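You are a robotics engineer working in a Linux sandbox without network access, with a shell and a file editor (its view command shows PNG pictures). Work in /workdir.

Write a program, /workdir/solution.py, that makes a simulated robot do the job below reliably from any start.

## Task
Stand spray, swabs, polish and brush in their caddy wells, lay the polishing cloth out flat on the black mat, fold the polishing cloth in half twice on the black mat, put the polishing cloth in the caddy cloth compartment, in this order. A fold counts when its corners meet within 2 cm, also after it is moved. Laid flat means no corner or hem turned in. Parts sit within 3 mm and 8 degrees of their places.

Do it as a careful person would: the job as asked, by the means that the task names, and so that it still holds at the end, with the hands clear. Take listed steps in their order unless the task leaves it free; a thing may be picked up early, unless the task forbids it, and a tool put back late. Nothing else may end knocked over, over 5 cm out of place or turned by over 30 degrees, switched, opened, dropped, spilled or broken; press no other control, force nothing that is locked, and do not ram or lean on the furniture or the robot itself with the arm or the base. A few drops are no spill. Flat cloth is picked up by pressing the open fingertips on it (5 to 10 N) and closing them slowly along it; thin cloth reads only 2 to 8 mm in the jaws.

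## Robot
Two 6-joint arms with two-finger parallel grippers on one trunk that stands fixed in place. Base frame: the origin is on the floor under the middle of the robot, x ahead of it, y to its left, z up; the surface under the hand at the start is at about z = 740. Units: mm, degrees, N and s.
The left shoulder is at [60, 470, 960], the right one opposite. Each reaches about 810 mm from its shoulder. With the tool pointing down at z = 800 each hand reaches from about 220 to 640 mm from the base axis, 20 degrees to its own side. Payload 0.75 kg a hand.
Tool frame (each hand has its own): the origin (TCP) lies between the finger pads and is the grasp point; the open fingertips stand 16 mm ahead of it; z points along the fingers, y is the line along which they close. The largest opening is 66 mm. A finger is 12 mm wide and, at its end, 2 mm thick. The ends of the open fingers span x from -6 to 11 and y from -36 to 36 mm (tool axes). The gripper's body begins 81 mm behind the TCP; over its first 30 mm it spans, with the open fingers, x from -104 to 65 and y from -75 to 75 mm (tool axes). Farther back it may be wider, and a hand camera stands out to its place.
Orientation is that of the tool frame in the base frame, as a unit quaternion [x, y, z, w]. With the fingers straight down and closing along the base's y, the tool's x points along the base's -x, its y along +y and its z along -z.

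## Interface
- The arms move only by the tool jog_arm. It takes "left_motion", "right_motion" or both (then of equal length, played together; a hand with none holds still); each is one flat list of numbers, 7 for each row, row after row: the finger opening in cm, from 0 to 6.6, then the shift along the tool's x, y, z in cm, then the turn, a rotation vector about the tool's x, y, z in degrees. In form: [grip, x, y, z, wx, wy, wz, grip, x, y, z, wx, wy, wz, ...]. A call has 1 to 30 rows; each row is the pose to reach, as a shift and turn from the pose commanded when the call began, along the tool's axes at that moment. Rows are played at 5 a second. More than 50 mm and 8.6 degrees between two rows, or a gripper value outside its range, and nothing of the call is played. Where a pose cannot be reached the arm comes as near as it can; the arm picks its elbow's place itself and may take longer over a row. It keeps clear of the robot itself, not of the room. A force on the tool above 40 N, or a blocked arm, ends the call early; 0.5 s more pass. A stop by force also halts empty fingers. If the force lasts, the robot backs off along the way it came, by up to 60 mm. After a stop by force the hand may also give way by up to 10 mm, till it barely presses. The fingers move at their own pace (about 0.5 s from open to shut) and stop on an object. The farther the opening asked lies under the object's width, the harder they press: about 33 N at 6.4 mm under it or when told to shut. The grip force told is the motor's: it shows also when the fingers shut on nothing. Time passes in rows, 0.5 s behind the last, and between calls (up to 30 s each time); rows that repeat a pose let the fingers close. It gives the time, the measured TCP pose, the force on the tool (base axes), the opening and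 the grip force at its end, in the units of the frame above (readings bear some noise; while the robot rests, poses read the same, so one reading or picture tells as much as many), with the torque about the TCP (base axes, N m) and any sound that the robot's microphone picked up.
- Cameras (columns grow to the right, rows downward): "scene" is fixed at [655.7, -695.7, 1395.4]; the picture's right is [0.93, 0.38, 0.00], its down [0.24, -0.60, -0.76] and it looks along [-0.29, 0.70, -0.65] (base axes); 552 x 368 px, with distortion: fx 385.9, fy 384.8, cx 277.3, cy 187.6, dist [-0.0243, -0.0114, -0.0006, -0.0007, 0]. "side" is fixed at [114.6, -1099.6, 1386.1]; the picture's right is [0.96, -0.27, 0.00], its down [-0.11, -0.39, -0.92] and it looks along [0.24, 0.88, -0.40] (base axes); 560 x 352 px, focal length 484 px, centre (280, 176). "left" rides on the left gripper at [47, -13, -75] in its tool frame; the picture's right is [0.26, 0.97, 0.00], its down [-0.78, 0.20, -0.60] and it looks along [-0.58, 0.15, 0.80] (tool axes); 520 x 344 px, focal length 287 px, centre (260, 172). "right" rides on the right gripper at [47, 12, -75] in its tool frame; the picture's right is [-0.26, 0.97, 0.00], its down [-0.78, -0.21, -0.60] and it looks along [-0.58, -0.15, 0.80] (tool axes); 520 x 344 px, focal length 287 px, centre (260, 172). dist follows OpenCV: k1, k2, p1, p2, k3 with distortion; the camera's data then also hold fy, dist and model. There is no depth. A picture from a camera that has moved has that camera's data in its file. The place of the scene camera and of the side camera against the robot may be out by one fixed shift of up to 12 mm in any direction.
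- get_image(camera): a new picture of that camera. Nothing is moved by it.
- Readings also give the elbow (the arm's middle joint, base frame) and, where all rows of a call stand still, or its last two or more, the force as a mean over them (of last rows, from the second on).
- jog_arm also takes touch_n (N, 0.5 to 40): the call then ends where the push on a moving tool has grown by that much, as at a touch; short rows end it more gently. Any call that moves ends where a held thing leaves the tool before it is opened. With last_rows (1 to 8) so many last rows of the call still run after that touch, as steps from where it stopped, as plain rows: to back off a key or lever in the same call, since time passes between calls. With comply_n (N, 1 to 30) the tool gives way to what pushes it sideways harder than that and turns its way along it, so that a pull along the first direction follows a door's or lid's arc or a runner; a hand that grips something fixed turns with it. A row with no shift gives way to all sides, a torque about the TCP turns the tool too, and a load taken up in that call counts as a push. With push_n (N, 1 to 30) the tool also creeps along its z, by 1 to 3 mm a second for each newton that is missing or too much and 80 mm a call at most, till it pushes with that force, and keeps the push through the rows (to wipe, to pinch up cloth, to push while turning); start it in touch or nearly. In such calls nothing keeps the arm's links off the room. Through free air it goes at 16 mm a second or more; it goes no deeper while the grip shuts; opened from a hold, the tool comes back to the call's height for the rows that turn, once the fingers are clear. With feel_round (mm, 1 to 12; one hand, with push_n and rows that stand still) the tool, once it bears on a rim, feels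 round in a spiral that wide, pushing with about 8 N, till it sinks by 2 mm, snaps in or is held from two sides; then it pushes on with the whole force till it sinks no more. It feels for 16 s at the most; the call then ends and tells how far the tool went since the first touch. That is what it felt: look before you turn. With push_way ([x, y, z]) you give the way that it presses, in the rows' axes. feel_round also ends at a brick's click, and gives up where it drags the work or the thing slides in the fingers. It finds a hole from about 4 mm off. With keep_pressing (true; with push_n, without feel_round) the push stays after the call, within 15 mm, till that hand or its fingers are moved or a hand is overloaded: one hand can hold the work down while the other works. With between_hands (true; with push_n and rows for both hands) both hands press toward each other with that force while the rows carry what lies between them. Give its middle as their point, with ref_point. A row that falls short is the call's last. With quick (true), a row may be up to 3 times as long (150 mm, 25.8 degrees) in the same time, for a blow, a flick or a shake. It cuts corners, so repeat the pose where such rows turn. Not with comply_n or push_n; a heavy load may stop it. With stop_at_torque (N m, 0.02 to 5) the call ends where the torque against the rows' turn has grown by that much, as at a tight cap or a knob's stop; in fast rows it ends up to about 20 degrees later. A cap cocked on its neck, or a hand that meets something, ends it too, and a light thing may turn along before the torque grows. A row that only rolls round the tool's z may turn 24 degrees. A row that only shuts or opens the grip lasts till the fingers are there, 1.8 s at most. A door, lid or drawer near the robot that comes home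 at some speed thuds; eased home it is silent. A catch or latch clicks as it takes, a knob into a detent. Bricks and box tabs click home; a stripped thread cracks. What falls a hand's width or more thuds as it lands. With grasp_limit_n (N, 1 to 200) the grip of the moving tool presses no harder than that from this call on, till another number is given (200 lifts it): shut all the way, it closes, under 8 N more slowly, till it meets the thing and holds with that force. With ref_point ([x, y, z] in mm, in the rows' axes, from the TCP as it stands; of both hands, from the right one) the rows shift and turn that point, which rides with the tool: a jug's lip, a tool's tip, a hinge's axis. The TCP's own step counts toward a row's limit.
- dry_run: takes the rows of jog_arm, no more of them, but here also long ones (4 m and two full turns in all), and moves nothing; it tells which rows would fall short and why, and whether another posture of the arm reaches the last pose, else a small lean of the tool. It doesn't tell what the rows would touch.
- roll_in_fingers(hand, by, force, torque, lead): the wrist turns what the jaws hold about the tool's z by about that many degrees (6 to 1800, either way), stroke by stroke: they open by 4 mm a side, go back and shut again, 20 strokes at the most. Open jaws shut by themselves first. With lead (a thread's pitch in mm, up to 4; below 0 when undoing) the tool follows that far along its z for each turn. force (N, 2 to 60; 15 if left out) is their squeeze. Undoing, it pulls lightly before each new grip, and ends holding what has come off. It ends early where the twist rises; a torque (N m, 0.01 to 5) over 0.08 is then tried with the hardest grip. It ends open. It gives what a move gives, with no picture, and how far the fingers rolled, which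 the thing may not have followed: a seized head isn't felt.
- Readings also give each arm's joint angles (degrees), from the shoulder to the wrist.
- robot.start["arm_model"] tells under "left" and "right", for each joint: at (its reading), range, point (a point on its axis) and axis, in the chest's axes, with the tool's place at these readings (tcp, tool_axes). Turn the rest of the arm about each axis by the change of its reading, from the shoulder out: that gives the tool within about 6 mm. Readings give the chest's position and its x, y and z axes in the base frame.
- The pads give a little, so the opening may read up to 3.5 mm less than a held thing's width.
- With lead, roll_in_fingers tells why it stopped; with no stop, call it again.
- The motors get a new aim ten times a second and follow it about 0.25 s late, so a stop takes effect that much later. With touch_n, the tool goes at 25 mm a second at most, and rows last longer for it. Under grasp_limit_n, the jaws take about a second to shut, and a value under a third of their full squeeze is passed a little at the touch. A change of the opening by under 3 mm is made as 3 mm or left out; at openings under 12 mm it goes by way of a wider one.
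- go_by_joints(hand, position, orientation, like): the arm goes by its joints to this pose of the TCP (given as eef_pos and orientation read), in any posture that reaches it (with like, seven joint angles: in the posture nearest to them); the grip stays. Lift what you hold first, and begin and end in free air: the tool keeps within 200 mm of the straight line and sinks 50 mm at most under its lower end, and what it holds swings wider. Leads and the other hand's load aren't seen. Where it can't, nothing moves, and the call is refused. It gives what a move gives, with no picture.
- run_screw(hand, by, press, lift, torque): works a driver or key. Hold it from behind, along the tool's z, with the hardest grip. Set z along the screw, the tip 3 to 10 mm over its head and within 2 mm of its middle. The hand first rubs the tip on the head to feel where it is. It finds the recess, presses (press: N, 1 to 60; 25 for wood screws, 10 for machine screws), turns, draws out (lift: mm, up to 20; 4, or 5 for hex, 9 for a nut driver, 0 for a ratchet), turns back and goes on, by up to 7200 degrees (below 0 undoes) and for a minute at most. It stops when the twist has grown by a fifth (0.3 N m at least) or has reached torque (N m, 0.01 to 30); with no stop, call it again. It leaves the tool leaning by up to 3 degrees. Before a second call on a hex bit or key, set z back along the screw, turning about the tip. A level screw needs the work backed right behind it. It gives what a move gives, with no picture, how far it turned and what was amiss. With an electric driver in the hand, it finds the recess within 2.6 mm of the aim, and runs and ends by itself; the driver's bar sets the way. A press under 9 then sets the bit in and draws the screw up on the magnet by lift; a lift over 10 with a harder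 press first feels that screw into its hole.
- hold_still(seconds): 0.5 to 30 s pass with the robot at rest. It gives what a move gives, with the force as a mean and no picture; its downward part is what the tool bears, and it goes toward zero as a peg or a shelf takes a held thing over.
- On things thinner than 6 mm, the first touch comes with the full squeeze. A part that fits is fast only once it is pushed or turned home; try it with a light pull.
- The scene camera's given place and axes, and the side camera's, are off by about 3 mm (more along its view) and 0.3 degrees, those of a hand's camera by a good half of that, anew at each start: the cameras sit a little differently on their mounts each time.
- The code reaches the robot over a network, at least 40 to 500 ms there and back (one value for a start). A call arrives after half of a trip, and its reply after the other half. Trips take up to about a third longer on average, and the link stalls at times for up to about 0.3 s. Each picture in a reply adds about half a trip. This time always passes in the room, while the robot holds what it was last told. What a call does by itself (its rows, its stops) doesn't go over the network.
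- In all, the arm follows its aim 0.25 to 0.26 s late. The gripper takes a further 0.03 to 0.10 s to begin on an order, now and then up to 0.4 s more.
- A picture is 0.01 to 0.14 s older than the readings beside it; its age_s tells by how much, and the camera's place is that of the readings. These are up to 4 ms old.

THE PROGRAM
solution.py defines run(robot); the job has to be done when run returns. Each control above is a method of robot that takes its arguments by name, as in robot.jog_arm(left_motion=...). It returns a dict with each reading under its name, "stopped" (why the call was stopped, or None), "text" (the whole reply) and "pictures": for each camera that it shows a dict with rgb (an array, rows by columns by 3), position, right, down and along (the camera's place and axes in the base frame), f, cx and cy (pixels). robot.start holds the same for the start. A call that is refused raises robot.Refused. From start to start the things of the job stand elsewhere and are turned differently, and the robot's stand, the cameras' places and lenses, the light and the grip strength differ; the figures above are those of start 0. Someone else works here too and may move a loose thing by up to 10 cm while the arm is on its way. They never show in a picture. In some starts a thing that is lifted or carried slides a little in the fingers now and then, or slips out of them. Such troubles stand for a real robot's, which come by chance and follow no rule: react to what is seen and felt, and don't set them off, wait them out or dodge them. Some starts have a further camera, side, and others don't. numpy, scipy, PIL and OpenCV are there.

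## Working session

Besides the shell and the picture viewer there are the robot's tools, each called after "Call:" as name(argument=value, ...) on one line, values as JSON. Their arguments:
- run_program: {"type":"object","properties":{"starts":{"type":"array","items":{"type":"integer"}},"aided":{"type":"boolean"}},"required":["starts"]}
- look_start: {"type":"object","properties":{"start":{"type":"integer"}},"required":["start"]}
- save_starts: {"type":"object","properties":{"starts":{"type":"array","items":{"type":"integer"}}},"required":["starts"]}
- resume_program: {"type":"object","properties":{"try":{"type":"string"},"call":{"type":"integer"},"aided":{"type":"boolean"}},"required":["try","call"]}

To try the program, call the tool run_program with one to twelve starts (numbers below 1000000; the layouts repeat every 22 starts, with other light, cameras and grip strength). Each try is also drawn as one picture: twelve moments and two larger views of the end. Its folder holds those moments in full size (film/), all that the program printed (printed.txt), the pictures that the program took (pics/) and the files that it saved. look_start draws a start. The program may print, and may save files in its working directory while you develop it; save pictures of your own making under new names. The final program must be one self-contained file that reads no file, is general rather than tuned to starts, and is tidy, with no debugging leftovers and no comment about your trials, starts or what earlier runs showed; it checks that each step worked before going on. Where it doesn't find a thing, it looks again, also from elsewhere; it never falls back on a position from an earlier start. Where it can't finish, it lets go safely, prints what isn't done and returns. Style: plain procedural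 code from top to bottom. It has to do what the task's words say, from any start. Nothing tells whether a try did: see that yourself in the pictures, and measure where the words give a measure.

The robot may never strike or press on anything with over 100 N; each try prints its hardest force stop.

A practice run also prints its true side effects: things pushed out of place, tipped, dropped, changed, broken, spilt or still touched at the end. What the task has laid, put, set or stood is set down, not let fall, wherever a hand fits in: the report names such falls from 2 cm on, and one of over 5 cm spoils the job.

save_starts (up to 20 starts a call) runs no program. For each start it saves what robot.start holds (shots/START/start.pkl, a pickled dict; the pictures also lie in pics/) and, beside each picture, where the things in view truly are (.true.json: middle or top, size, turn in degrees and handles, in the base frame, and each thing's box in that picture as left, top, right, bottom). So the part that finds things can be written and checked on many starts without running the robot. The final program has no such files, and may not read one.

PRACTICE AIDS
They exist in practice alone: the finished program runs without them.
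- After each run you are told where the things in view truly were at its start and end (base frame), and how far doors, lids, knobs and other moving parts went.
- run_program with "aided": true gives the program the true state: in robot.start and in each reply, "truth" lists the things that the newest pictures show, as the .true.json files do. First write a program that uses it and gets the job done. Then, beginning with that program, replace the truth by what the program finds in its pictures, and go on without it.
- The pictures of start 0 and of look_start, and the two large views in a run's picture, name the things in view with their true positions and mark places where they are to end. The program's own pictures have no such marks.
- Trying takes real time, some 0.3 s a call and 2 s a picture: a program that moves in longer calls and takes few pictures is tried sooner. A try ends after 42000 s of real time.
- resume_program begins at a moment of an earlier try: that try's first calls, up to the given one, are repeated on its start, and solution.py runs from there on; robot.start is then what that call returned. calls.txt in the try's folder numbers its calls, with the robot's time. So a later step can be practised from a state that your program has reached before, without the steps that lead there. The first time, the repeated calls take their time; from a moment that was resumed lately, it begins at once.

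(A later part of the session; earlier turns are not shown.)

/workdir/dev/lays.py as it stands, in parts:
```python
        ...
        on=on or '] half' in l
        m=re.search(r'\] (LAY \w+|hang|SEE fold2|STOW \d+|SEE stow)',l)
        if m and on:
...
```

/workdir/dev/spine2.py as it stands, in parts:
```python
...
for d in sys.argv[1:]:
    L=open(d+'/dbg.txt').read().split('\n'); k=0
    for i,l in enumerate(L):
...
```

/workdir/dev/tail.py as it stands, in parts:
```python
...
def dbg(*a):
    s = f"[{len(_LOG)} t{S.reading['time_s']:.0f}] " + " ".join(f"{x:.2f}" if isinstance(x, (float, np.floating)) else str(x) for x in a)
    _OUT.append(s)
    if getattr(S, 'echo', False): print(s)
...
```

Call:
run_program(starts=[437,438,432,439,423,421,422,424,425,427,428,431], aided=true)

```text
start 437: the program ran to its end; ended at 639 s after 489 calls; force stops 0; side effects: none; picture: runs/045_start437/film.png
truly, at the start (base frame, mm): spray bottle middle [314.0, 316.0, 791.0], turned 150.0 degrees; swab tube middle [447.0, 64.0, 781.0], turned 145.0 degrees; polish bottle middle [337.0, 265.0, 777.0], turned 172.0 degrees; lens brush middle [419.0, 439.0, 780.0], turned -75.0 degrees; polishing cloth middle [475.0, -132.0, 755.0], its own corners [[468.0, -16.0, 741.0], [494.0, -99.0, 741.0], [571.0, -256.0, 741.0], [387.0, -138.0, 741.0]], 35% lying open; black mat top [463.0, -87.0, 740.0], turned -95.0 degrees; caddy cloth compartment top [491.0, 217.0, 744.0], turned -95.0 degrees; disc care caddy middle [494.0, 257.0, 753.0], turned -95.0 degrees
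truly, at the end (base frame, mm): spray bottle middle [314.0, 316.0, 791.0], turned 150.0 degrees; swab tube middle [528.0, 354.0, 785.0], turned -174.0 degrees; polish bottle middle [337.0, 265.0, 777.0], turned 172.0 degrees; lens brush middle [419.0, 439.0, 780.0], turned -75.0 degrees; polishing cloth middle [508.0, 222.0, 750.0], its own corners [[437.0, 152.0, 747.0], [438.0, 158.0, 753.0], [431.0, 163.0, 749.0], [430.0, 162.0, 748.0]], 26% lying open; black mat top [463.0, -87.0, 740.0], turned -95.0 degrees; caddy cloth compartment top [491.0, 217.0, 744.0], turned -95.0 degrees; disc care caddy middle [494.0, 257.0, 753.0], turned -95.0 degrees

start 438: the program ran to its end; ended at 738 s after 554 calls; force stops 0; side effects: none; picture: runs/045_start438/film.png
truly, at the start (base frame, mm): spray bottle middle [323.0, 125.0, 791.0], turned -116.0 degrees; swab tube middle [433.0, 429.0, 781.0], turned 98.0 degrees; polish bottle middle [324.0, 452.0, 777.0], turned -38.0 degrees; lens brush middle [312.0, 247.0, 780.0], turned -62.0 degrees; polishing cloth middle [507.0, -162.0, 754.0], its own corners [[504.0, -54.0, 741.0], [521.0, -135.0, 741.0], [581.0, -305.0, 741.0], [434.0, -156.0, 741.0]], 34% lying open; black mat top [488.0, -94.0, 740.0], turned -92.0 degrees; caddy cloth compartment top [501.0, 211.0, 744.0], turned -92.0 degrees; disc care caddy middle [502.0, 250.0, 753.0], turned -92.0 degrees
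truly, at the end (base frame, mm): spray bottle middle [580.0, 347.0, 795.0], turned -63.0 degrees; swab tube middle [433.0, 429.0, 781.0], turned 98.0 degrees; polish bottle middle [324.0, 452.0, 777.0], turned -38.0 degrees; lens brush middle [312.0, 247.0, 780.0], turned -62.0 degrees; polishing cloth middle [395.0, -99.0, 745.0], its own corners [[520.0, -54.0, 741.0], [384.0, -236.0, 745.0], [383.0, -237.0, 741.0], [518.0, -50.0, 741.0]], 41% lying open; black mat top [488.0, -94.0, 740.0], turned -92.0 degrees; caddy cloth compartment top [501.0, 211.0, 744.0], turned -92.0 degrees; disc care caddy middle [502.0, 250.0, 753.0], turned -92.0 degrees

start 432: the program ran to its end; ended at 633 s after 474 calls; force stops 0; side effects: none; picture: runs/045_start432/film.png
truly, at the start (base frame, mm): spray bottle middle [458.0, 37.0, 791.0], turned -168.0 degrees; swab tube middle [355.0, 422.0, 781.0], turned -36.0 degrees; polish bottle middle [343.0, 216.0, 777.0], turned -129.0 degrees; lens brush middle [317.0, 331.0, 780.0], turned -63.0 degrees; polishing cloth middle [591.0, -88.0, 756.0], its own corners [[531.0, 4.0, 741.0], [587.0, -75.0, 741.0], [705.0, -202.0, 741.0], [523.0, -101.0, 741.0]], 32% lying open; black mat top [483.0, -109.0, 740.0], turned -93.0 degrees; caddy cloth compartment top [501.0, 196.0, 744.0], turned -93.0 degrees; disc care caddy middle [503.0, 235.0, 753.0], turned -93.0 degrees
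truly, at the end (base frame, mm): spray bottle middle [584.0, 330.0, 795.0], turned -125.0 degrees; swab tube middle [355.0, 422.0, 781.0], turned -36.0 degrees; polish bottle middle [343.0, 216.0, 777.0], turned -129.0 degrees; lens brush middle [317.0, 331.0, 780.0], turned -63.0 degrees; polishing cloth middle [517.0, 207.0, 749.0], its own corners [[458.0, 124.0, 746.0], [447.0, 142.0, 758.0], [442.0, 143.0, 750.0], [445.0, 134.0, 748.0]], 27% lying open; black mat top [483.0, -109.0, 740.0], turned -93.0 degrees; caddy cloth compartment top [501.0, 196.0, 744.0], turned -93.0 degrees; disc care caddy middle [503.0, 235.0, 753.0], turned -93.0 degrees

start 439: the program ran to its end; ended at 764 s after 493 calls; force stops 0; side effects: none; picture: runs/045_start439/film.png
truly, at the start (base frame, mm): spray bottle middle [374.0, 444.0, 791.0], turned -152.0 degrees; swab tube middle [468.0, -14.0, 781.0], turned -19.0 degrees; polish bottle middle [309.0, 259.0, 777.0], turned -126.0 degrees; lens brush middle [369.0, 301.0, 780.0], turned -106.0 degrees; polishing cloth middle [503.0, -136.0, 754.0], its own corners [[493.0, -38.0, 741.0], [475.0, -125.0, 741.0], [555.0, -286.0, 741.0], [419.0, -130.0, 741.0]], 32% lying open; black mat top [486.0, -85.0, 740.0], turned -94.0 degrees; caddy cloth compartment top [508.0, 220.0, 744.0], turned -94.0 degrees; disc care caddy middle [511.0, 259.0, 753.0], turned -94.0 degrees
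truly, at the end (base frame, mm): spray bottle middle [374.0, 444.0, 791.0], turned -152.0 degrees; swab tube middle [543.0, 357.0, 785.0], turned 28.0 degrees; polish bottle middle [309.0, 259.0, 777.0], turned -126.0 degrees; lens brush middle [369.0, 301.0, 780.0], turned -106.0 degrees; polishing cloth middle [526.0, 229.0, 749.0], its own corners [[463.0, 151.0, 746.0], [456.0, 162.0, 752.0], [453.0, 165.0, 748.0], [450.0, 161.0, 746.0]], 26% lying open; black mat top [486.0, -85.0, 740.0], turned -94.0 degrees; caddy cloth compartment top [508.0, 220.0, 744.0], turned -94.0 degrees; disc care caddy middle [511.0, 259.0, 753.0], turned -94.0 degrees

start 423: the program ran to its end; ended at 743 s after 556 calls; force stops 0; side effects: none; picture: runs/045_start423/film.png
truly, at the start (base frame, mm): spray bottle middle [334.0, 16.0, 791.0], turned 15.0 degrees; swab tube middle [288.0, 275.0, 781.0], turned -70.0 degrees; polish bottle middle [366.0, 105.0, 777.0], turned 125.0 degrees; lens brush middle [316.0, 476.0, 780.0], turned -75.0 degrees; polishing cloth middle [453.0, -148.0, 754.0], its own corners [[407.0, -35.0, 741.0], [458.0, -112.0, 741.0], [595.0, -231.0, 741.0], [347.0, -209.0, 741.0]], 36% lying open; black mat top [413.0, -41.0, 740.0], turned -92.0 degrees; caddy cloth compartment top [422.0, 264.0, 744.0], turned -92.0 degrees; disc care caddy middle [424.0, 304.0, 753.0], turned -92.0 degrees
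truly, at the end (base frame, mm): spray bottle middle [501.0, 400.0, 795.0], turned 73.0 degrees; swab tube middle [288.0, 275.0, 781.0], turned -70.0 degrees; polish bottle middle [403.0, 404.0, 781.0], turned 173.0 degrees; lens brush middle [316.0, 476.0, 780.0], turned -75.0 degrees; polishing cloth middle [445.0, 265.0, 749.0], its own corners [[397.0, 176.0, 745.0], [383.0, 191.0, 754.0], [379.0, 192.0, 749.0], [382.0, 186.0, 745.0]], 27% lying open; black mat top [413.0, -41.0, 740.0], turned -92.0 degrees; caddy cloth compartment top [422.0, 264.0, 744.0], turned -92.0 degrees; disc care caddy middle [424.0, 303.0, 753.0], turned -92.0 degrees

start 421: the program ran to its end; ended at 778 s after 604 calls; force stops 0; side effects: none; picture: runs/045_start421/film.png
truly, at the start (base frame, mm): spray bottle middle [476.0, 131.0, 791.0], turned -110.0 degrees; swab tube middle [308.0, 480.0, 781.0], turned 131.0 degrees; polish bottle middle [293.0, 324.0, 777.0], turned -52.0 degrees; lens brush middle [290.0, 372.0, 780.0], turned -68.0 degrees; polishing cloth middle [533.0, -56.0, 752.0], its own corners [[483.0, 46.0, 741.0], [538.0, -19.0, 741.0], [672.0, -137.0, 741.0], [425.0, -104.0, 743.0]], 38% lying open; black mat top [498.0, -31.0, 740.0], turned -85.0 degrees; caddy cloth compartment top [474.0, 273.0, 744.0], turned -85.0 degrees; disc care caddy middle [471.0, 313.0, 753.0], turned -85.0 degrees
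truly, at the end (base frame, mm): spray bottle middle [537.0, 417.0, 795.0], turned -67.0 degrees; swab tube middle [308.0, 480.0, 781.0], turned 131.0 degrees; polish bottle middle [293.0, 324.0, 777.0], turned -52.0 degrees; lens brush middle [290.0, 372.0, 780.0], turned -68.0 degrees; polishing cloth middle [385.0, -63.0, 744.0], its own corners [[341.0, -144.0, 743.0], [330.0, -145.0, 748.0], [314.0, -144.0, 741.0], [322.0, -141.0, 741.0]], 27% lying open; black mat top [498.0, -31.0, 740.0], turned -85.0 degrees; caddy cloth compartment top [474.0, 273.0, 744.0], turned -85.0 degrees; disc care caddy middle [471.0, 313.0, 753.0], turned -85.0 degrees

start 422: the program ran to its end; ended at 647 s after 487 calls; force stops 0; side effects: none; picture: runs/045_start422/film.png
truly, at the start (base frame, mm): spray bottle middle [294.0, 294.0, 791.0], turned 152.0 degrees; swab tube middle [308.0, 6.0, 781.0], turned 15.0 degrees; polish bottle middle [260.0, 459.0, 777.0], turned 154.0 degrees; lens brush middle [265.0, 347.0, 780.0], turned -115.0 degrees; polishing cloth middle [503.0, -26.0, 754.0], its own corners [[482.0, 83.0, 741.0], [496.0, -14.0, 742.0], [603.0, -148.0, 741.0], [393.0, -39.0, 743.0]], 34% lying open; black mat top [486.0, -12.0, 740.0], turned -83.0 degrees; caddy cloth compartment top [449.0, 292.0, 744.0], turned -83.0 degrees; disc care caddy middle [444.0, 331.0, 753.0], turned -83.0 degrees
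truly, at the end (base frame, mm): spray bottle middle [294.0, 294.0, 791.0], turned 152.0 degrees; swab tube middle [457.0, 433.0, 785.0], turned 85.0 degrees; polish bottle middle [260.0, 459.0, 777.0], turned 154.0 degrees; lens brush middle [265.0, 347.0, 780.0], turned -115.0 degrees; polishing cloth middle [459.0, 308.0, 748.0], its own corners [[401.0, 225.0, 745.0], [403.0, 228.0, 753.0], [398.0, 228.0, 748.0], [397.0, 229.0, 746.0]], 26% lying open; black mat top [486.0, -12.0, 740.0], turned -83.0 degrees; caddy cloth compartment top [449.0, 292.0, 744.0], turned -83.0 degrees; disc care caddy middle [444.0, 331.0, 753.0], turned -83.0 degrees

start 424: the program ran to its end; ended at 703 s after 498 calls; force stops 0; side effects: none; picture: runs/045_start424/film.png
truly, at the start (base frame, mm): spray bottle middle [367.0, 272.0, 791.0], turned 123.0 degrees; swab tube middle [382.0, -24.0, 781.0], turned 102.0 degrees; polish bottle middle [323.0, 417.0, 777.0], turned 171.0 degrees; lens brush middle [326.0, 362.0, 780.0], turned -81.0 degrees; polishing cloth middle [568.0, -113.0, 754.0], its own corners [[542.0, -11.0, 741.0], [581.0, -83.0, 741.0], [677.0, -224.0, 741.0], [455.0, -142.0, 741.0]], 35% lying open; black mat top [498.0, -100.0, 740.0], turned -94.0 degrees; caddy cloth compartment top [517.0, 205.0, 744.0], turned -94.0 degrees; disc care caddy middle [519.0, 244.0, 753.0], turned -94.0 degrees
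truly, at the end (base frame, mm): spray bottle middle [367.0, 272.0, 791.0], turned 123.0 degrees; swab tube middle [550.0, 342.0, 785.0], turned 164.0 degrees; polish bottle middle [323.0, 417.0, 777.0], turned 171.0 degrees; lens brush middle [326.0, 362.0, 780.0], turned -81.0 degrees; polishing cloth middle [531.0, 217.0, 748.0], its own corners [[462.0, 142.0, 745.0], [466.0, 145.0, 752.0], [456.0, 153.0, 747.0], [455.0, 150.0, 745.0]], 26% lying open; black mat top [498.0, -100.0, 740.0], turned -94.0 degrees; caddy cloth compartment top [517.0, 205.0, 744.0], turned -94.0 degrees; disc care caddy middle [519.0, 244.0, 753.0], turned -94.0 degrees

start 425: the program ran to its end; ended at 688 s after 483 calls; force stops 0; side effects: none; picture: runs/045_start425/film.png
truly, at the start (base frame, mm): spray bottle middle [363.0, 90.0, 791.0], turned 99.0 degrees; swab tube middle [296.0, 154.0, 781.0], turned -126.0 degrees; polish bottle middle [328.0, 336.0, 777.0], turned 17.0 degrees; lens brush middle [328.0, 419.0, 780.0], turned -91.0 degrees; polishing cloth middle [528.0, -193.0, 753.0], its own corners [[525.0, -74.0, 741.0], [539.0, -170.0, 741.0], [633.0, -315.0, 741.0], [415.0, -202.0, 741.0]], 34% lying open; black mat top [487.0, -75.0, 740.0], turned -92.0 degrees; caddy cloth compartment top [498.0, 230.0, 744.0], turned -92.0 degrees; disc care caddy middle [500.0, 270.0, 753.0], turned -92.0 degrees
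truly, at the end (base frame, mm): spray bottle middle [577.0, 366.0, 795.0], turned 147.0 degrees; swab tube middle [527.0, 369.0, 785.0], turned -76.0 degrees; polish bottle middle [328.0, 336.0, 777.0], turned 17.0 degrees; lens brush middle [328.0, 419.0, 780.0], turned -91.0 degrees; polishing cloth middle [522.0, 242.0, 748.0], its own corners [[455.0, 167.0, 745.0], [452.0, 173.0, 754.0], [448.0, 173.0, 748.0], [450.0, 172.0, 745.0]], 26% lying open; black mat top [487.0, -75.0, 740.0], turned -92.0 degrees; caddy cloth compartment top [499.0, 230.0, 744.0], turned -92.0 degrees; disc care caddy middle [500.0, 270.0, 753.0], turned -92.0 degrees

start 427: the program ran to its end; ended at 634 s after 452 calls; force stops 0; side effects: none; picture: runs/045_start427/film.png
truly, at the start (base frame, mm): spray bottle middle [327.0, 120.0, 791.0], turned 142.0 degrees; swab tube middle [288.0, 261.0, 781.0], turned 54.0 degrees; polish bottle middle [360.0, 430.0, 777.0], turned 46.0 degrees; lens brush middle [336.0, 306.0, 780.0], turned -128.0 degrees; polishing cloth middle [576.0, -143.0, 752.0], its own corners [[578.0, -27.0, 741.0], [567.0, -126.0, 741.0], [633.0, -312.0, 741.0], [455.0, -129.0, 741.0]], 40% lying open; black mat top [474.0, -100.0, 740.0], turned -93.0 degrees; caddy cloth compartment top [488.0, 205.0, 744.0], turned -93.0 degrees; disc care caddy middle [490.0, 245.0, 753.0], turned -93.0 degrees
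truly, at the end (base frame, mm): spray bottle middle [566.0, 337.0, 795.0], turned -159.0 degrees; swab tube middle [288.0, 261.0, 781.0], turned 54.0 degrees; polish bottle middle [360.0, 430.0, 777.0], turned 46.0 degrees; lens brush middle [336.0, 306.0, 780.0], turned -128.0 degrees; polishing cloth middle [505.0, 211.0, 749.0], its own corners [[439.0, 134.0, 745.0], [440.0, 139.0, 757.0], [436.0, 141.0, 750.0], [436.0, 139.0, 746.0]], 26% lying open; black mat top [474.0, -100.0, 740.0], turned -93.0 degrees; caddy cloth compartment top [485.0, 201.0, 744.0], turned -93.0 degrees; disc care caddy middle [487.0, 241.0, 753.0], turned -93.0 degrees

start 428: the program ran to its end; ended at 582 s after 485 calls; force stops 0; side effects: none; picture: runs/045_start428/film.png
truly, at the start (base frame, mm): spray bottle middle [405.0, 45.0, 791.0], turned -75.0 degrees; swab tube middle [369.0, -42.0, 781.0], turned -133.0 degrees; polish bottle middle [325.0, 430.0, 777.0], turned -161.0 degrees; lens brush middle [437.0, 420.0, 780.0], turned -86.0 degrees; polishing cloth middle [497.0, -121.0, 755.0], its own corners [[472.0, -15.0, 741.0], [507.0, -93.0, 741.0], [601.0, -238.0, 741.0], [385.0, -130.0, 741.0]], 34% lying open; black mat top [438.0, -108.0, 740.0], turned -96.0 degrees; caddy cloth compartment top [471.0, 196.0, 744.0], turned -96.0 degrees; disc care caddy middle [475.0, 235.0, 753.0], turned -96.0 degrees
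truly, at the end (base frame, mm): spray bottle middle [560.0, 326.0, 795.0], turned -35.0 degrees; swab tube middle [510.0, 331.0, 785.0], turned -83.0 degrees; polish bottle middle [325.0, 430.0, 777.0], turned -161.0 degrees; lens brush middle [437.0, 420.0, 780.0], turned -86.0 degrees; polishing cloth middle [493.0, 198.0, 751.0], its own corners [[429.0, 126.0, 746.0], [426.0, 129.0, 750.0], [418.0, 137.0, 748.0], [417.0, 135.0, 746.0]], 23% lying open; black mat top [438.0, -108.0, 740.0], turned -96.0 degrees; caddy cloth compartment top [471.0, 196.0, 744.0], turned -96.0 degrees; disc care caddy middle [475.0, 235.0, 753.0], turned -96.0 degrees

start 431: the program ran to its end; ended at 658 s after 528 calls; force stops 0; side effects: none; picture: runs/045_start431/film.png
truly, at the start (base frame, mm): spray bottle middle [346.0, 42.0, 791.0], turned -160.0 degrees; swab tube middle [274.0, 399.0, 781.0], turned 40.0 degrees; polish bottle middle [273.0, 318.0, 777.0], turned -141.0 degrees; lens brush middle [314.0, 243.0, 780.0], turned -124.0 degrees; polishing cloth middle [583.0, -101.0, 754.0], its own corners [[564.0, 12.0, 741.0], [594.0, -72.0, 741.0], [689.0, -222.0, 741.0], [468.0, -111.0, 741.0]], 36% lying open; black mat top [480.0, -78.0, 740.0], turned -90.0 degrees; caddy cloth compartment top [482.0, 227.0, 744.0], turned -90.0 degrees; disc care caddy middle [482.0, 267.0, 753.0], turned -90.0 degrees
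truly, at the end (base frame, mm): spray bottle middle [556.0, 365.0, 795.0], turned -104.0 degrees; swab tube middle [274.0, 399.0, 781.0], turned 40.0 degrees; polish bottle middle [273.0, 318.0, 777.0], turned -141.0 degrees; lens brush middle [314.0, 243.0, 780.0], turned -124.0 degrees; polishing cloth middle [369.0, -54.0, 744.0], its own corners [[316.0, -128.0, 741.0], [313.0, -136.0, 748.0], [297.0, -134.0, 741.0], [298.0, -124.0, 741.0]], 27% lying open; black mat top [480.0, -78.0, 740.0], turned -90.0 degrees; caddy cloth compartment top [482.0, 227.0, 744.0], turned -90.0 degrees; disc care caddy middle [482.0, 266.0, 753.0], turned -90.0 degrees
```

```bash
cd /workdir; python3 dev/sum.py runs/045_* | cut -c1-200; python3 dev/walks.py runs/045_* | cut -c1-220
```

```text
== 045_start421 {steps=16} real 2741 
 90 - s0.37 195x274 S156,273,190,133 d24,10,21,4 h43 o0.38 D160,178,85,249,263,141 top45 | shut [2.0];
 128 pull s0.50 245x272 S129,191,220,288 d31,15,17,16 h28 o0.49 D182,183,82,291,252,225 top41 | shut [2.3,2.0];
 189 spread s0.96 297x299 S272,289,284,295 d9,10,2,5 h3 o0.96 D284,271,289,295,412,394 top12 |
 227 draw s0.99 302x301 S287,285,292,295 d11,6,2,4 h3 o0.99 D292,286,287,295,417,403 top9 |
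 269 iron s1.00 305x301 S289,296,296,296 d6,4,1,2 h3 o0.99 D296,287,296,296,412,419 top7 |
 310 iron s0.98 300x305 S295,294,290,295 d1,2,1,1 h4 o0.97 D289,294,295,296,424,406 top13 | shut [1.7,1.7];
 354 fold1 s0.52 153x306 S140,303,148,300 d3,5,3,3 h1 o0.52 D3,8,297,299,302,293 top11 (2,151,2)(-1,-146,7)(-2,-152,1)(2,147,1) | TRY beyond 1.00; shut 0.00  D3,7,296,298,301,293 top19; TRY beyond 4.0
 464 slip s0.42 163x267 S138,225,148,265 d8,5,1,15 h13 o0.42 D2,13,212,225,224,212 top33 |
 496 straighten s0.51 153x305 S145,298,146,298 d3,6,4,3 h2 o0.51 D3,9,292,296,299,289 top8 | TRY beyond 3.00; shut 2.60  D3,9,292,296,299,290 top21; TRY tip 37 [51,77,102,127] D2,11,271,278,280,269 to
 604 fold2 s0.27 167x154 S149,140,163,140 d4,9,5,9 h2 o0.27 D19,17,12,8,27,11 top22 (-14,3,3)(-3,2,8)(13,-1,1)(4,-3,1) |
== 045_start422 {steps=16} real 2262 
 88 - s0.33 178x270 S132,270,180,131 d11,14,8,3 h36 o0.34 D151,171,98,236,260,105 top53 | shut [2.7];
 126 pull s0.51 255x273 S109,206,239,287 d12,4,27,29 h29 o0.49 D210,158,100,289,257,217 top49 | shut [2.5,2.9];
 185 spread s0.96 296x298 S270,289,282,296 d12,8,3,8 h4 o0.96 D281,268,289,296,408,394 top13 |
 223 draw s0.99 305x301 S290,285,290,293 d11,4,2,6 h4 o0.99 D289,287,285,295,416,402 top10 |
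 265 iron s1.00 305x301 S290,297,296,295 d5,2,1,1 h4 o0.99 D295,287,296,294,411,419 top8 |
 307 iron s0.98 306x300 S296,296,290,295 d1,2,0,1 h4 o0.98 D288,293,295,296,423,406 top14 | shut [3.5,2.7];
 352 fold1 s0.51 150x305 S145,299,145,301 d2,3,5,1 h2 o0.51 D5,5,295,297,299,293 top12 (1,149,1)(2,-146,5)(1,-150,1)(-4,147,1) | TRY beyond 3.50; shut 4.00  D3,5,295,297,298,293 top17; TRY tip 39 [45,
 450 fold2 s0.27 157x156 S144,151,152,146 d4,9,2,4 h1 o0.27 D6,9,8,5,5,11 top14 (-2,1,1)(-4,2,9)(3,1,3)(2,-4,2) | shut [4.2];
 487 stow s0.25 154x154 S138,153,150,132 d15,3,5,3 h2 o0.26 D5,7,8,2,5,9 top28 (-1,3,5)(-3,0,13)(2,-1,8)(2,-2,6) |
== 045_start423 {steps=16} real 2441 
 134 - s0.34 199x278 S144,277,208,126 d81,0,27,1 h44 o0.36 D184,181,92,248,271,147 top43 | TRY uncurl 46 -10 (-51,-9,1);
 162 uncurl s0.31 181x278 S137,277,21,260 d47,1,26,4 h43 o0.32 D191,181,92,219,271,139 top40 | shut [2.1];
 200 pull s0.45 207x282 S112,223,177,286 d21,5,4,18 h64 o0.46 D149,204,92,293,282,194 top49 | shut [2.1,1.8];
 249 spread s0.94 290x298 S265,289,281,296 d8,6,2,8 h4 o0.93 D280,264,289,298,407,392 top13 |
 287 draw s0.99 301x300 S288,292,292,295 d6,5,2,4 h5 o0.99 D291,289,292,295,417,408 top7 |
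 329 iron s0.97 298x307 S287,294,296,291 d3,3,1,3 h4 o0.98 D295,287,297,293,407,421 top6 |
 371 iron s0.98 299x302 S294,295,290,296 d2,3,2,1 h4 o0.98 D290,294,296,297,421,410 top11 | shut [2.3,2.3];
 414 fold1 s0.51 151x306 S141,301,147,295 d3,7,5,1 h2 o0.51 D5,8,296,298,303,291 top13 (4,151,3)(-2,-145,5)(-3,-152,1)(1,146,2) | TRY beyond 4.50; shut 2.50  D3,7,296,298,302,292 top16; TRY tip 33 [63
 518 fold2 s0.27 159x158 S147,141,153,146 d5,6,12,4 h3 o0.27 D17,8,18,6,22,9 top21 (-11,9,1)(0,-3,10)(7,-5,5)(4,-1,1) | shut [3.0];
 556 stow s0.26 155x162 S144,146,142,143 d7,1,17,9 h6 o0.27 D18,6,22,7,24,10 top24 (-10,12,5)(1,-5,14)(5,-7,9)(3,0,5) |
== 045_start424 {steps=16} real 2348 
 92 - s0.35 193x267 S137,232,209,130 d87,10,35,1 h48 o0.35 D157,170,81,236,252,139 top46 | shut [2.8];
 130 pull s0.55 255x286 S269,70,233,287 d29,3,6,40 h24 o0.55 D212,178,82,290,243,253 top39 | shut [2.5,2.7];
 189 spread s0.96 297x300 S281,288,277,296 d14,4,2,6 h3 o0.96 D276,279,288,295,412,393 top16 |
 227 draw s0.99 301x300 S285,288,292,294 d9,3,3,4 h3 o0.99 D292,282,288,295,415,403 top11 |
 266 draw s0.98 299x301 S283,287,293,293 d9,3,4,5 h3 o0.98 D292,283,287,295,416,402 top11 |
 308 iron s0.99 299x307 S290,296,295,296 d4,0,1,1 h4 o0.98 D295,287,296,296,410,420 top10 | shut [2.7,2.5];
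 353 fold1 s0.49 150x303 S142,297,141,297 d1,4,7,1 h3 o0.51 D7,5,297,296,295,299 top12 (4,148,1)(1,-150,4)(-2,-147,1)(-3,149,2) | TRY beyond 7.00; TRY beyond 5.00; shut 4.10  D5,6,296,296,294,298 top1
 461 fold2 s0.27 159x157 S145,145,154,145 d4,8,7,3 h3 o0.27 D9,16,11,3,9,18 top22 (-2,2,1)(-8,6,9)(5,-3,4)(5,-5,1) | shut [3.4];
 498 stow s0.26 159x154 S143,149,149,144 d5,4,8,2 h2 o0.26 D10,13,8,3,12,13 top27 (-2,6,5)(-6,2,12)(4,-5,7)(5,-2,5) |
== 045_start425 {steps=16} real 2359 
 129 - s0.32 187x267 S143,264,193,138 d15,4,2,6 h43 o0.34 D168,172,97,245,264,128 top56 | shut [2.1];
 167 pull s0.61 263x291 S150,207,256,292 d13,5,11,22 h23 o0.61 D224,206,107,294,293,259 top42 | shut [2.1,2.1];
 216 spread s0.94 293x298 S270,289,278,295 d7,4,4,9 h4 o0.94 D277,267,287,297,408,390 top13 |
 255 draw s0.98 301x300 S287,285,287,293 d8,4,3,7 h4 o0.96 D287,287,286,295,415,401 top10 |
 296 iron s1.00 302x301 S290,296,296,297 d4,2,2,1 h2 o0.99 D297,287,297,298,415,419 top7 | shut [2.1,1.8];
 340 fold1 s0.51 152x302 S143,297,145,301 d2,3,5,3 h1 o0.52 D3,5,296,297,297,297 top10 (4,148,2)(0,-148,4)(-4,-149,1)(1,149,1) | TRY beyond 3.00; shut 2.70  D2,4,295,297,295,297 top17; TRY tip 41 [39,
 445 fold2 s0.26 157x153 S151,147,152,147 d4,2,4,2 h1 o0.26 D8,6,10,4,10,9 top13 (-5,3,1)(0,0,10)(4,-1,5)(1,-2,1) | shut [3.6];
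 483 stow s0.26 157x154 S147,145,153,140 d6,3,6,5 h2 o0.26 D7,7,11,3,9,9 top24 (-4,4,5)(-1,-2,14)(3,-2,8)(1,-1,5) |
== 045_start427 {steps=16} real 2337 
 86 - s0.40 196x302 S138,269,212,136 d21,27,45,10 h50 o0.40 D159,197,99,255,290,112 top43 | shut [2.7];
 124 pull s0.68 294x296 S193,183,246,293 d10,6,34,22 h17 o0.66 D260,194,111,295,300,259 top42 | LOSTl; shut [1.9,1.9];
 175 spread s0.96 298x302 S286,294,262,295 d13,4,4,11 h5 o0.95 D259,282,291,294,412,384 top14 |
 214 draw s0.99 305x301 S294,281,288,293 d11,2,3,7 h5 o0.98 D286,290,280,294,414,400 top11 |
 255 iron s1.02 307x303 S295,299,297,297 d6,0,2,1 h3 o1.00 D295,290,297,297,414,419 top7 | shut [2.9,2.2]; OOR;
 300 fold1 s0.51 152x305 S142,299,146,303 d3,3,5,3 h1 o0.51 D5,10,295,297,296,296 top12 (3,148,1)(3,-148,9)(-4,-149,1)(-2,149,1) | TRY beyond 6.50; TRY beyond 6.00; shut 3.80  D2,10,295,296,296,295 to
 415 fold2 s0.26 155x154 S148,143,151,146 d4,6,5,3 h2 o0.26 D30,10,25,3,29,12 top19 (-21,2,1)(3,3,10)(8,-2,3)(9,-4,1) | shut [3.4];
 452 stow s0.26 157x155 S142,148,149,146 d12,1,5,3 h3 o0.26 D5,8,13,4,9,11 top22 (-1,4,5)(-2,-1,17)(2,-3,10)(2,-1,6) |
== 045_start428 {steps=16} real 2088 
 133 - s0.34 182x270 S135,267,179,144 d28,6,58,23 h56 o0.34 D144,172,85,241,257,127 top49 | shut [2.6];
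 171 pull s0.51 244x287 S77,237,231,291 d27,6,29,26 h19 o0.50 D190,188,80,292,249,237 top43 | shut [3.3,2.6];
 221 spread s0.96 293x302 S277,286,281,296 d9,7,3,5 h3 o0.95 D280,277,288,296,412,394 top12 |
 260 draw s0.99 300x300 S289,284,291,294 d9,5,2,5 h3 o0.98 D290,288,284,295,414,404 top9 |
 301 iron s0.98 304x301 S289,295,294,293 d4,3,1,1 h3 o0.98 D293,290,295,294,409,421 top7 | shut [2.6,2.3];
 344 fold1 s0.50 153x304 S140,297,148,297 d1,7,3,3 h2 o0.51 D3,6,296,298,296,297 top12 (8,147,3)(-4,-148,3)(-10,-149,1)(5,149,2) | TRY beyond 4.50; shut 4.30  D3,5,295,297,295,297 top17; TRY tip 39 [4
 447 fold2 s0.27 160x153 S149,137,156,146 d4,8,7,4 h1 o0.26 D15,11,7,2,15,12 top16 (-8,3,2)(-3,3,8)(6,-3,4)(6,-3,2) | shut [3.3];
 485 stow s0.23 162x149 S141,109,152,143 d14,1,13,9 h6 o0.23 D15,11,5,3,15,11 top31 (-6,6,6)(-3,3,10)(4,-6,8)(5,-4,6) |
== 045_start431 {steps=16} real 2393 
 87 - s0.36 190x273 S142,268,188,141 d21,9,21,3 h50 o0.36 D156,177,89,247,265,131 top45 | shut [2.5];
 125 pull s0.66 289x295 S194,180,248,292 d8,13,10,25 h26 o0.64 D265,229,94,294,298,296 top43 | shut [3.1,2.5];
 175 spread s0.98 301x303 S286,293,267,296 d15,9,4,9 h4 o0.96 D264,284,292,295,415,387 top21 |
 214 draw s1.00 305x302 S289,284,292,297 d8,5,4,4 h5 o0.98 D291,288,284,297,414,405 top10 |
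 255 iron s1.00 302x305 S292,296,293,295 d4,3,3,1 h3 o0.98 D293,289,296,294,408,420 top8 | LOSTr; shut [2.8,1.9];
 301 fold1 s0.51 153x305 S143,300,146,300 d1,5,4,3 h3 o0.51 D3,5,297,297,295,299 top11 (3,148,2)(1,-149,2)(-5,-148,1)(1,150,2) | TRY beyond 1.00; shut 3.10  D3,5,296,296,294,298 top15; TRY tip 39 [45,
 388 slip s0.44 158x265 S141,256,145,262 d4,6,2,5 h13 o0.44 D10,10,237,255,246,246 top36 |
 420 straighten s0.52 155x303 S147,298,147,298 d3,5,2,3 h2 o0.51 D8,7,285,298,290,293 top15 | TRY beyond 0.00; shut 2.20  D8,6,284,296,288,292 top22; TRY tip 33 [58,82,106,131] D8,7,267,281,273,276 to
 528 fold2 s0.28 166x161 S150,143,162,140 d5,15,4,6 h4 o0.27 D18,17,11,10,19,20 top23 (-10,-1,1)(-6,6,8)(9,2,1)(7,-7,1) |
== 045_start432 {steps=16} real 2237 
 95 - s0.30 162x280 S99,239,73,237 d36,18,168,9 h52 o0.32 D105,173,96,208,269,69 top47 | TRY uncurl 79 -77 (-22,-28,1);
 122 uncurl s0.31 199x243 S191,234,72,208 d30,24,2,5 h45 o0.32 D173,173,96,200,269,122 top41 | shut [3.3];
 160 pull s0.62 262x293 S210,150,247,291 d11,15,5,30 h20 o0.62 D220,202,103,293,272,276 top38 | shut [2.8,3.4];
 209 spread s0.96 296x302 S286,292,260,294 d10,5,3,16 h2 o0.95 D259,283,290,294,414,382 top23 |
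 248 draw s0.98 302x301 S292,281,288,295 d7,3,2,6 h6 o0.97 D288,288,281,294,411,403 top11 |
 289 iron s0.99 307x301 S292,298,293,295 d4,1,2,1 h3 o0.98 D293,287,295,295,408,420 top8 | shut [2.5,2.8];
 334 fold1 s0.50 152x303 S141,299,147,298 d1,4,5,3 h4 o0.51 D3,7,295,297,294,298 top11 (4,147,2)(-3,-149,8)(-4,-148,1)(3,149,1) | TRY beyond 5.50; shut 3.00  D3,7,295,297,293,298 top16; TRY tip 41 [39
 437 fold2 s0.27 159x155 S148,142,154,144 d4,8,9,4 h1 o0.27 D15,10,18,4,20,10 top20 (-11,5,1)(1,-2,13)(7,-3,5)(3,0,3) | shut [2.9];
 474 stow s0.27 159x162 S148,159,145,142 d6,0,16,5 h6 o0.27 D16,9,24,9,25,12 top22 (-9,12,6)(1,-6,18)(6,-8,10)(3,2,8) |
== 045_start437 {steps=16} real 2308 
 91 - s0.34 181x269 S139,267,185,132 d30,8,21,6 h40 o0.35 D146,174,86,218,261,113 top44 | TRY uncurl 50 -49 (-46,11,1);
 118 uncurl s0.32 192x266 S142,264,27,244 d92,10,6,2 h33 o0.33 D206,174,86,209,261,158 top44 | shut [2.0];
 157 pull s0.47 243x264 S85,212,227,280 d39,0,17,12 h31 o0.47 D190,175,88,286,258,215 top43 | LOSTl; shut [2.4,2.4];
 207 spread s0.95 296x300 S277,286,279,296 d8,6,3,5 h4 o0.94 D277,274,287,297,413,389 top17 |
 246 draw s0.98 300x301 S288,283,290,296 d9,3,1,5 h3 o0.97 D290,288,282,296,415,402 top10 |
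 288 iron s1.00 302x303 S291,296,296,297 d4,4,1,0 h3 o1.00 D297,289,296,296,413,420 top7 | shut [1.9,1.9]; OOR;
 332 fold1 s0.51 152x303 S142,296,145,300 d3,4,5,3 h1 o0.51 D4,7,296,298,296,298 top13 (2,148,1)(3,-149,3)(-4,-149,1)(-2,150,1) | TRY beyond 6.50; TRY beyond 7.50; TRY beyond 3.50; shut 2.70  D2,5,294
 452 fold2 s0.27 159x155 S144,148,153,145 d3,11,4,3 h2 o0.27 D10,12,6,4,9,14 top22 (-4,2,2)(-5,4,8)(5,-1,4)(4,-5,3) | shut [2.4];
 489 stow s0.25 159x150 S143,145,149,140 d9,1,11,3 h8 o0.26 D12,9,8,1,12,10 top25 (-3,7,7)(-4,1,13)(3,-4,9)(4,-3,8) |
== 045_start438 {steps=16} real 2651 
 88 - s0.31 171x274 S130,273,34,240 d62,9,27,2 h39 o0.34 D123,180,82,209,262,89 top41 | TRY uncurl 66 -52 (-48,24,1);
 115 uncurl s0.30 180x274 S98,268,38,245 d81,10,23,6 h34 o0.32 D180,180,82,209,262,138 top42 | shut [2.4];
 154 pull s0.53 256x276 S107,216,240,286 d38,2,16,18 h18 o0.52 D198,191,82,290,264,227 top40 | shut [2.1,1.8];
 204 spread s0.95 292x306 S276,288,278,298 d6,5,4,3 h6 o0.94 D278,275,287,297,416,388 top17 |
 243 draw s0.99 301x302 S290,287,291,294 d6,3,4,3 h3 o0.98 D292,288,288,296,418,404 top8 |
 285 iron s0.99 300x304 S290,296,295,296 d2,2,2,0 h4 o1.00 D295,290,297,296,413,420 top7 | shut [2.1,1.7];
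 328 fold1 s0.50 150x303 S143,297,145,297 d1,5,5,3 h3 o0.51 D4,4,298,298,297,299 top12 (3,149,1)(1,-150,3)(-3,-149,1)(-1,150,1) | TRY beyond 8.00; TRY beyond 5.00; LOSTl; shut 3.90  D3,3,296,298,295,2
 423 slip s0.41 155x244 S145,237,143,242 d2,4,4,4 h8 o0.41 D5,6,230,239,235,234 top33 |
 455 straighten s0.51 154x303 S149,297,147,293 d1,4,5,4 h5 o0.51 D3,4,295,298,296,297 top8 | TRY beyond 0.00; shut 2.70  D3,4,293,296,294,295 top20; TRY tip 41 [45,72,99,126] D3,4,272,276,273,275 top3
 554 slip s0.40 154x245 S148,228,147,241 d2,2,2,4 h8 o0.41 D4,4,227,230,228,229 top30 |
== 045_start439 {steps=16} real 2590 
 90 - s0.30 170x273 S123,239,67,228 d46,9,124,4 h41 o0.32 D118,179,88,206,255,56 top43 | TRY uncurl 31 -64 (-56,13,1);
 118 uncurl s0.30 193x244 S190,237,61,208 d15,79,10,28 h38 o0.30 D172,180,88,194,256,97 top38 | shut [2.4];
 156 pull s0.54 251x275 S95,228,231,285 d26,1,28,24 h11 o0.53 D188,168,87,290,256,186 top45 | shut [2.4,2.4];
 206 spread s0.94 289x302 S266,291,279,295 d8,5,4,4 h6 o0.92 D280,264,292,295,404,396 top19 |
 245 draw s0.99 301x301 S288,284,291,294 d10,4,3,3 h3 o0.98 D290,287,285,294,413,405 top10 |
 287 iron s1.00 304x301 S288,297,297,294 d6,2,2,1 h3 o1.00 D296,287,297,294,409,420 top7 | shut [2.2,1.8]; OOR;
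 331 fold1 s0.50 150x303 S142,298,143,298 d1,6,5,2 h2 o0.51 D6,8,297,295,293,299 top12 (2,147,1)(5,-150,2)(-2,-146,1)(-5,149,1) | TRY beyond 7.00; TRY beyond 7.50; TRY beyond 4.50; shut 2.40  D4,5,294
 457 fold2 s0.27 160x154 S148,142,156,144 d3,8,8,4 h2 o0.26 D16,7,8,3,13,11 top17 (-8,4,3)(-2,2,7)(4,-2,3)(6,-4,1) | shut [3.1];
 493 stow s0.27 161x157 S144,144,159,135 d12,1,14,4 h3 o0.26 D16,5,14,5,17,8 top25 (-8,9,6)(0,-2,12)(3,-5,8)(6,-1,6) |
045_421@354 steps=16 h3,8 L0.00 L2.60 tip 280/284 3.0:+6 3.6:+6 3.3:+19 2.6:+10 => slip 163x267 D2,13,212,225,224,212 top33 
045_421@496 steps=16 h3,9 L2.60 tip 271/278 4.0:+21 3.6:+26 3.6:+26 4.0:+25 [209 t46] t42 => fold2 167x154 D19,17,12,8,27,11 top22 (-14,3,3)(-3,2,8)(13,-1,1)(4,-3,1) 
045_422@352 steps=16 h5,5 L4.00 tip 285/289 4.5:+5 3.4:+5 4.4:+7 4.2:+3 [220 t42] t40 => fold2 157x156 D6,9,8,5,5,11 top14 (-2,1,1)(-4,2,9)(3,1,3)(2,-4,2) 
045_423@414 steps=16 h5,8 L2.50 tip 286/290 3.9:+4 3.0:+9 3.7:+2 3.9:+8 [212 t46] t44 => fold2 159x158 D17,8,18,6,22,9 top21 (-11,9,1)(0,-3,10)(7,-5,5)(4,-1,1) 
045_424@353 steps=16 h7,5 L4.10 tip 286/289 4.8:+2 3.2:+5 3.8:+6 4.2:+10 [233 t43] t37 => fold2 159x157 D9,16,11,3,9,18 top22 (-2,2,1)(-8,6,9)(5,-3,4)(5,-5,1) 
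045_425@340 steps=16 h3,5 L2.70 tip 283/285 4.2:+4 3.9:+4 3.6:+4 4.2:+4 [218 t46] t45 => fold2 157x153 D8,6,10,4,10,9 top13 (-5,3,1)(0,0,10)(4,-1,5)(1,-2,1) 
045_427@300 steps=16 h5,10 L3.80 tip 286/289 4.3:+3 3.2:+5 3.5:+1 3.8:+2 [219 t43] t41 => fold2 155x154 D30,10,25,3,29,12 top19 (-21,2,1)(3,3,10)(8,-2,3)(9,-4,1) 
045_428@344 steps=16 h3,6 L4.30 tip 284/286 4.0:+5 4.0:+4 4.0:+7 4.0:+5 [218 t43] t44 => fold2 160x153 D15,11,7,2,15,12 top16 (-8,3,2)(-3,3,8)(6,-3,4)(6,-3,2) 
045_431@301 steps=16 h3,5 L3.10 tip 289/291 3.7:+8 3.7:+12 5.3:+19 => slip 158x265 D10,10,237,255,246,246 top36 
045_431@420 steps=16 h8,7 L2.20 tip 267/281 3.7:+14 3.4:+22 3.7:+25 3.7:+25 [215 t47] t42 => fold2 166x161 D18,17,11,10,19,20 top23 (-10,-1,1)(-6,6,8)(9,2,1)(7,-7,1) 
045_432@334 steps=16 h3,7 L3.00 tip 283/284 4.2:+3 3.7:+5 2.9:+2 4.0:+3 [220 t44] t46 => fold2 159x155 D15,10,18,4,20,10 top20 (-11,5,1)(1,-2,13)(7,-3,5)(3,0,3) 
045_437@332 steps=16 h4,7 L2.70 tip 288/291 4.1:+5 3.2:+8 3.7:+9 3.9:+1 [218 t43] t40 => fold2 159x155 D10,12,6,4,9,14 top22 (-4,2,2)(-5,4,8)(5,-1,4)(4,-5,3) 
045_438@328 steps=16 h4,4 L3.90 tip 289/292 3.4:+4 3.4:+7 5.5:+7 => slip 155x244 D5,6,230,239,235,234 top33 
045_438@455 steps=16 h3,4 L2.70 tip 272/276 3.4:+4 3.6:+4 3.6:+5 9.9:+2 => slip 154x245 D4,4,227,230,228,229 top30 
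045_439@331 steps=16 h6,8 L2.40 tip 292/291 4.4:+0 4.0:+0 3.3:+2 4.4:+2 [223 t41] t36 => fold2 160x154 D16,7,8,3,13,11 top17 (-8,4,3)(-2,2,7)(4,-2,3)(6,-4,1) 
```

```bash
cd /workdir && cat > dev/q.py <<'EOF'
"""q.py rundirs: corner offsets through fold 1, hang, lay, fold 2, stow"""
import sys,re,numpy as np
A=[]
for d in sorted(sys.argv[1:],key=lambda d:(d.split('_')[0],int(d.split('start')[-1].strip('/')))):
    L=open(d+'/dbg.txt').read().split('\n'); row=None
    for l in L:
        c=re.findall(r'\((-?\d+),(-?\d+),(-?\d+)\)',l); w=l[l.find(']')+2:]
        if w.startswith('half'): row=[]
        if len(c)==4 and row is not None and (w.startswith(('hang','lay','SEE fold2','SEE stow'))):
            c=np.array(c,int); 
            if w.startswith('hang'): c[:,2]-=int(c[:,2].mean())
            row.append(c)
            if len(row)==3:
                print(d[5:8],d.split('start')[-1],' | '.join(' '.join('%3d,%3d,%2d'%tuple(p) for p in c) for c in row)); A.append(row); row=None
                if len(sys.argv)>2: break
A=np.array(A); np.set_printoptions(precision=1,suppress=True); print(np.median(A,0).reshape(3,-1)); print(A.std(0).reshape(3,-1))
EOF
python3 dev/q.py runs/040_* runs/042_* runs/044_* runs/045_*
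```

```text
040 132 -13,  5,-3  20,  3,11   6, -2,-2 -13, -7,-6 |  -1, -2, 1  -4,  5, 6   4,  1, 3   2, -4, 2 |  -1, -2, 1  -4,  6, 5   3,  0, 3   2, -4, 2
040 134 -12,  8,-1  17,  3, 9   8,-12,-3 -13,  1,-3 | -13,  2, 2   3,  5, 3   8, -7, 2   1, -1, 2 | -12,  4, 2   3,  6, 4   7, -8, 2   1, -2, 2
040 135   0,  4, 0   4, 18,27  11,-12,-12 -15,-10,-15 |  -8,  5, 1 -21, 14, 2  16, -9, 2  13,-11, 1 |  -8,  7, 1 -19, 15, 2  14,-11, 3  12,-11, 1
040 139 -12,  5, 0  17,  3,11  10, -4,-3 -15, -3,-8 |  -6,  0, 2  -3,  4, 8   6,  1, 4   3, -4, 1 |  -6,  1, 3  -2,  3, 8   6,  0, 4   3, -4, 1
040 141  -6,  4, 8  12,  8,21   8, -2,-11 -14,-10,-17 | -16,  0, 1 -15, 10,10  16,  3, 1  15,-14, 1 | -15,  1, 1 -15, 12, 9  15,  2, 1  14,-15, 1
040 145 -11,  3,-3  17,  2,11   9, -1,-1 -15, -4,-7 |  -3,  2, 1  -3,  2, 8   4, -1, 5   3, -2, 1 |  -3,  2, 1  -3,  1, 8   4, -1, 5   2, -3, 1
040 146 -15,  6, 3  20, -1,10  10, -6,-5 -16,  0,-5 | -12,  1, 2  -1,  0,13   7, -1, 4   5,  0, 1 | -11,  3, 2  -1,  0,14   7, -2, 4   5, -1, 1
040 149 -12,  7, 0  18,  3,11   8, -6,-3 -14, -3,-8 |  -5, -1, 1  -7,  4,10   4,  0, 3   8, -3, 3 |  -6,  0, 1  -6,  5,10   4, -1, 3   7, -5, 2
042 596  -9,  9, 1   9,  2, 4   9,-11,-6  -9,  0, 1 |  -8,  4, 1   3,  4, 4   9, -7, 2  -4, -1, 1 |  -5,  4, 1   3,  4, 4   6, -8, 2  -4,  0, 2
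042 605 -10,  0,-3  15,  3,10   7,  0, 1 -11, -3,-6 |  -3, -2, 1  -2,  4, 7   2,  2, 2   3, -5, 2 |  -3, -1, 1   0,  4, 7   2,  2, 2   1, -5, 2
042 627  -6,  7, 3  13,  1, 5   5, -6,-2 -12, -2,-6 | -11,  3, 2   1,  3, 7   4, -2, 3   5, -5, 2 | -10,  4, 2   2,  3, 8   3, -2, 3   4, -5, 2
042 693 -14, -2,-4  17,  4,13  11, -1, 0 -13, -1,-7 |  -4, -3, 1  -6,  4, 8   4,  3, 3   6, -5, 1 |  -5, -3, 2  -5,  5, 8   5,  3, 3   6, -5, 1
044 371 -16,  2, 3  16,  4, 7  14, -2,-4 -13, -5,-4 |  -8,  3, 1   0,  0, 7   5, -4, 2   4,  0, 1 |  -8,  5, 1   0,  0, 7   5, -5, 2   3,  0, 1
044 372  -9,  5, 3  15,  3,14   7, -5,-3 -13, -3,-11 |  -9,  2, 3  -7,  5, 8   8, -3, 5   8, -4, 1 | -10,  2, 3  -7,  5, 8   9, -3, 5   8, -3, 1
044 374 -17,  5,-2  20,  3,13  13, -3,-2 -16, -4,-6 |  -4,  3, 1  -5,  2, 7   5, -2, 3   4, -2, 1 |  -3,  3, 1  -5,  1, 8   4, -2, 4   4, -2, 1
044 379 -17,  4,-1  17,  3,11  14, -2, 0 -14, -5,-7 |  -5,  0, 1  -2,  1, 9   4,  2, 4   4, -3, 1 |  -6,  1, 1  -1,  1, 9   5,  1, 5   3, -4, 1
044 382 -10,  3,-2  16,  4,11   9, -1,-2 -14, -6,-7 |  -3,  0, 1  -6,  4, 7   3,  3, 3   7, -7, 4 |  -4,  1, 1  -5,  6, 7   4,  2, 2   4, -9, 4
044 386  -8, 10,-2  12, -5,16   6, -8,-3  -9,  3,-8 |  -9,  8, 2  -6, -6,17   9, -7, 5   5,  5, 4 |  -7,  8, 2  -7, -5,17   8, -7, 5   6,  4, 4
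044 395  -8, 10, 1  10, -2, 9   8,-12,-3 -10,  4,-6 | -12,  7, 2   0, -4, 9   8, -9, 6   4,  5, 1 | -11,  9, 2   0, -4,10   7, -9, 6   4,  5, 1
044 416 -11,  6, 1  15,  1,10   8, -7,-4 -12,  0,-6 |  -8,  1, 3  -5,  4, 9   7, -2, 6   7, -3, 4 |  -9,  2, 3  -4,  4, 8   6, -3, 5   7, -4, 4
045 421  -5,  0, 5   8,  1,11  -1, -3,-10  -3,  1,-5 | -14,  0, 2  -2,  2, 8  13,  1, 1   4, -3, 1 | -14,  3, 3  -3,  2, 8  13, -1, 1   4, -3, 1
045 422 -12,  2,-2  16,  1,11  10, -1,-2 -13, -3,-4 |  -2,  0, 1  -4,  2, 8   4,  2, 3   2, -3, 2 |  -2,  1, 1  -4,  2, 9   3,  1, 3   2, -4, 2
045 423  -6, 10, 8  14, -3, 6   6, -7,-7 -15,  0,-6 | -13,  6, 1   0, -1, 9   9, -4, 4   4, -1, 1 | -11,  9, 1   0, -3,10   7, -5, 5   4, -1, 1
045 424  -9,  3,-4  13,  8,15  10, -4,-1 -14, -6,-9 |  -2,  1, 1  -9,  4, 9   5, -1, 4   6, -4, 1 |  -2,  2, 1  -8,  6, 9   5, -3, 4   5, -5, 1
045 425 -21,  5,-4  24,  0,12  17, -3, 0 -21, -2,-8 |  -5,  2, 1   0,  0, 9   4, -1, 5   2, -2, 1 |  -5,  3, 1   0,  0,10   4, -1, 5   1, -2, 1
045 427 -12,  3,-5  17,  4,13   9, -1, 1 -14, -5,-7 | -20, -2, 1   2,  5,11   9, -1, 3   9, -3, 1 | -21,  2, 1   3,  3,10   8, -2, 3   9, -4, 1
045 428 -14,  5,-1  17,  0,11  12, -5,-1 -16, -1,-7 |  -9,  2, 2  -4,  2, 8   7, -2, 4   6, -2, 2 |  -8,  3, 2  -3,  3, 8   6, -3, 4   6, -3, 2
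045 431 -14,  3, 2  18,  7,17  13,  0,-4 -17, -9,-12 |  -9, -2, 1  -7,  5, 7   9,  3, 1   8, -6, 1 | -10, -1, 1  -6,  6, 8   9,  2, 1   7, -7, 1
045 432 -13,  8, 2  19, -1, 9  10, -5,-4 -15, -3,-6 | -11,  3, 1   1,  0,13   8, -2, 4   3, -1, 3 | -11,  5, 1   1, -2,13   7, -3, 5   3,  0, 3
045 437 -12,  6,-1  15,  3,12  10, -5,-3 -13, -3,-6 |  -4,  0, 2  -6,  4, 8   6,  0, 4   5, -5, 4 |  -4,  2, 2  -5,  4, 8   5, -1, 4   4, -5, 3
045 439  -9,  6, 1  11,  4, 7   9, -7,-3 -11, -3,-5 |  -8,  2, 3  -3,  4, 7   4, -2, 3   7, -4, 1 |  -8,  4, 3  -2,  2, 7   4, -2, 3   6, -4, 1
[[-12.   5.   0.  16.   3.  11.   9.  -4.  -3. -14.  -3.  -6.]
 [ -8.   1.   1.  -3.   4.   8.   6.  -1.   3.   5.  -3.   1.]
 [ -8.   2.   1.  -3.   3.   8.   6.  -2.   3.   4.  -4.   1.]]
[[4.1 2.9 3.2 4.  4.  4.4 3.2 3.5 3.1 3.  3.3 3.3]
 [4.5 2.6 0.7 4.9 3.6 2.8 3.4 3.4 1.3 3.4 3.6 1.1]
 [4.3 2.8 0.8 4.7 4.  2.8 3.1 3.4 1.4 3.3 3.7 1. ]]
```

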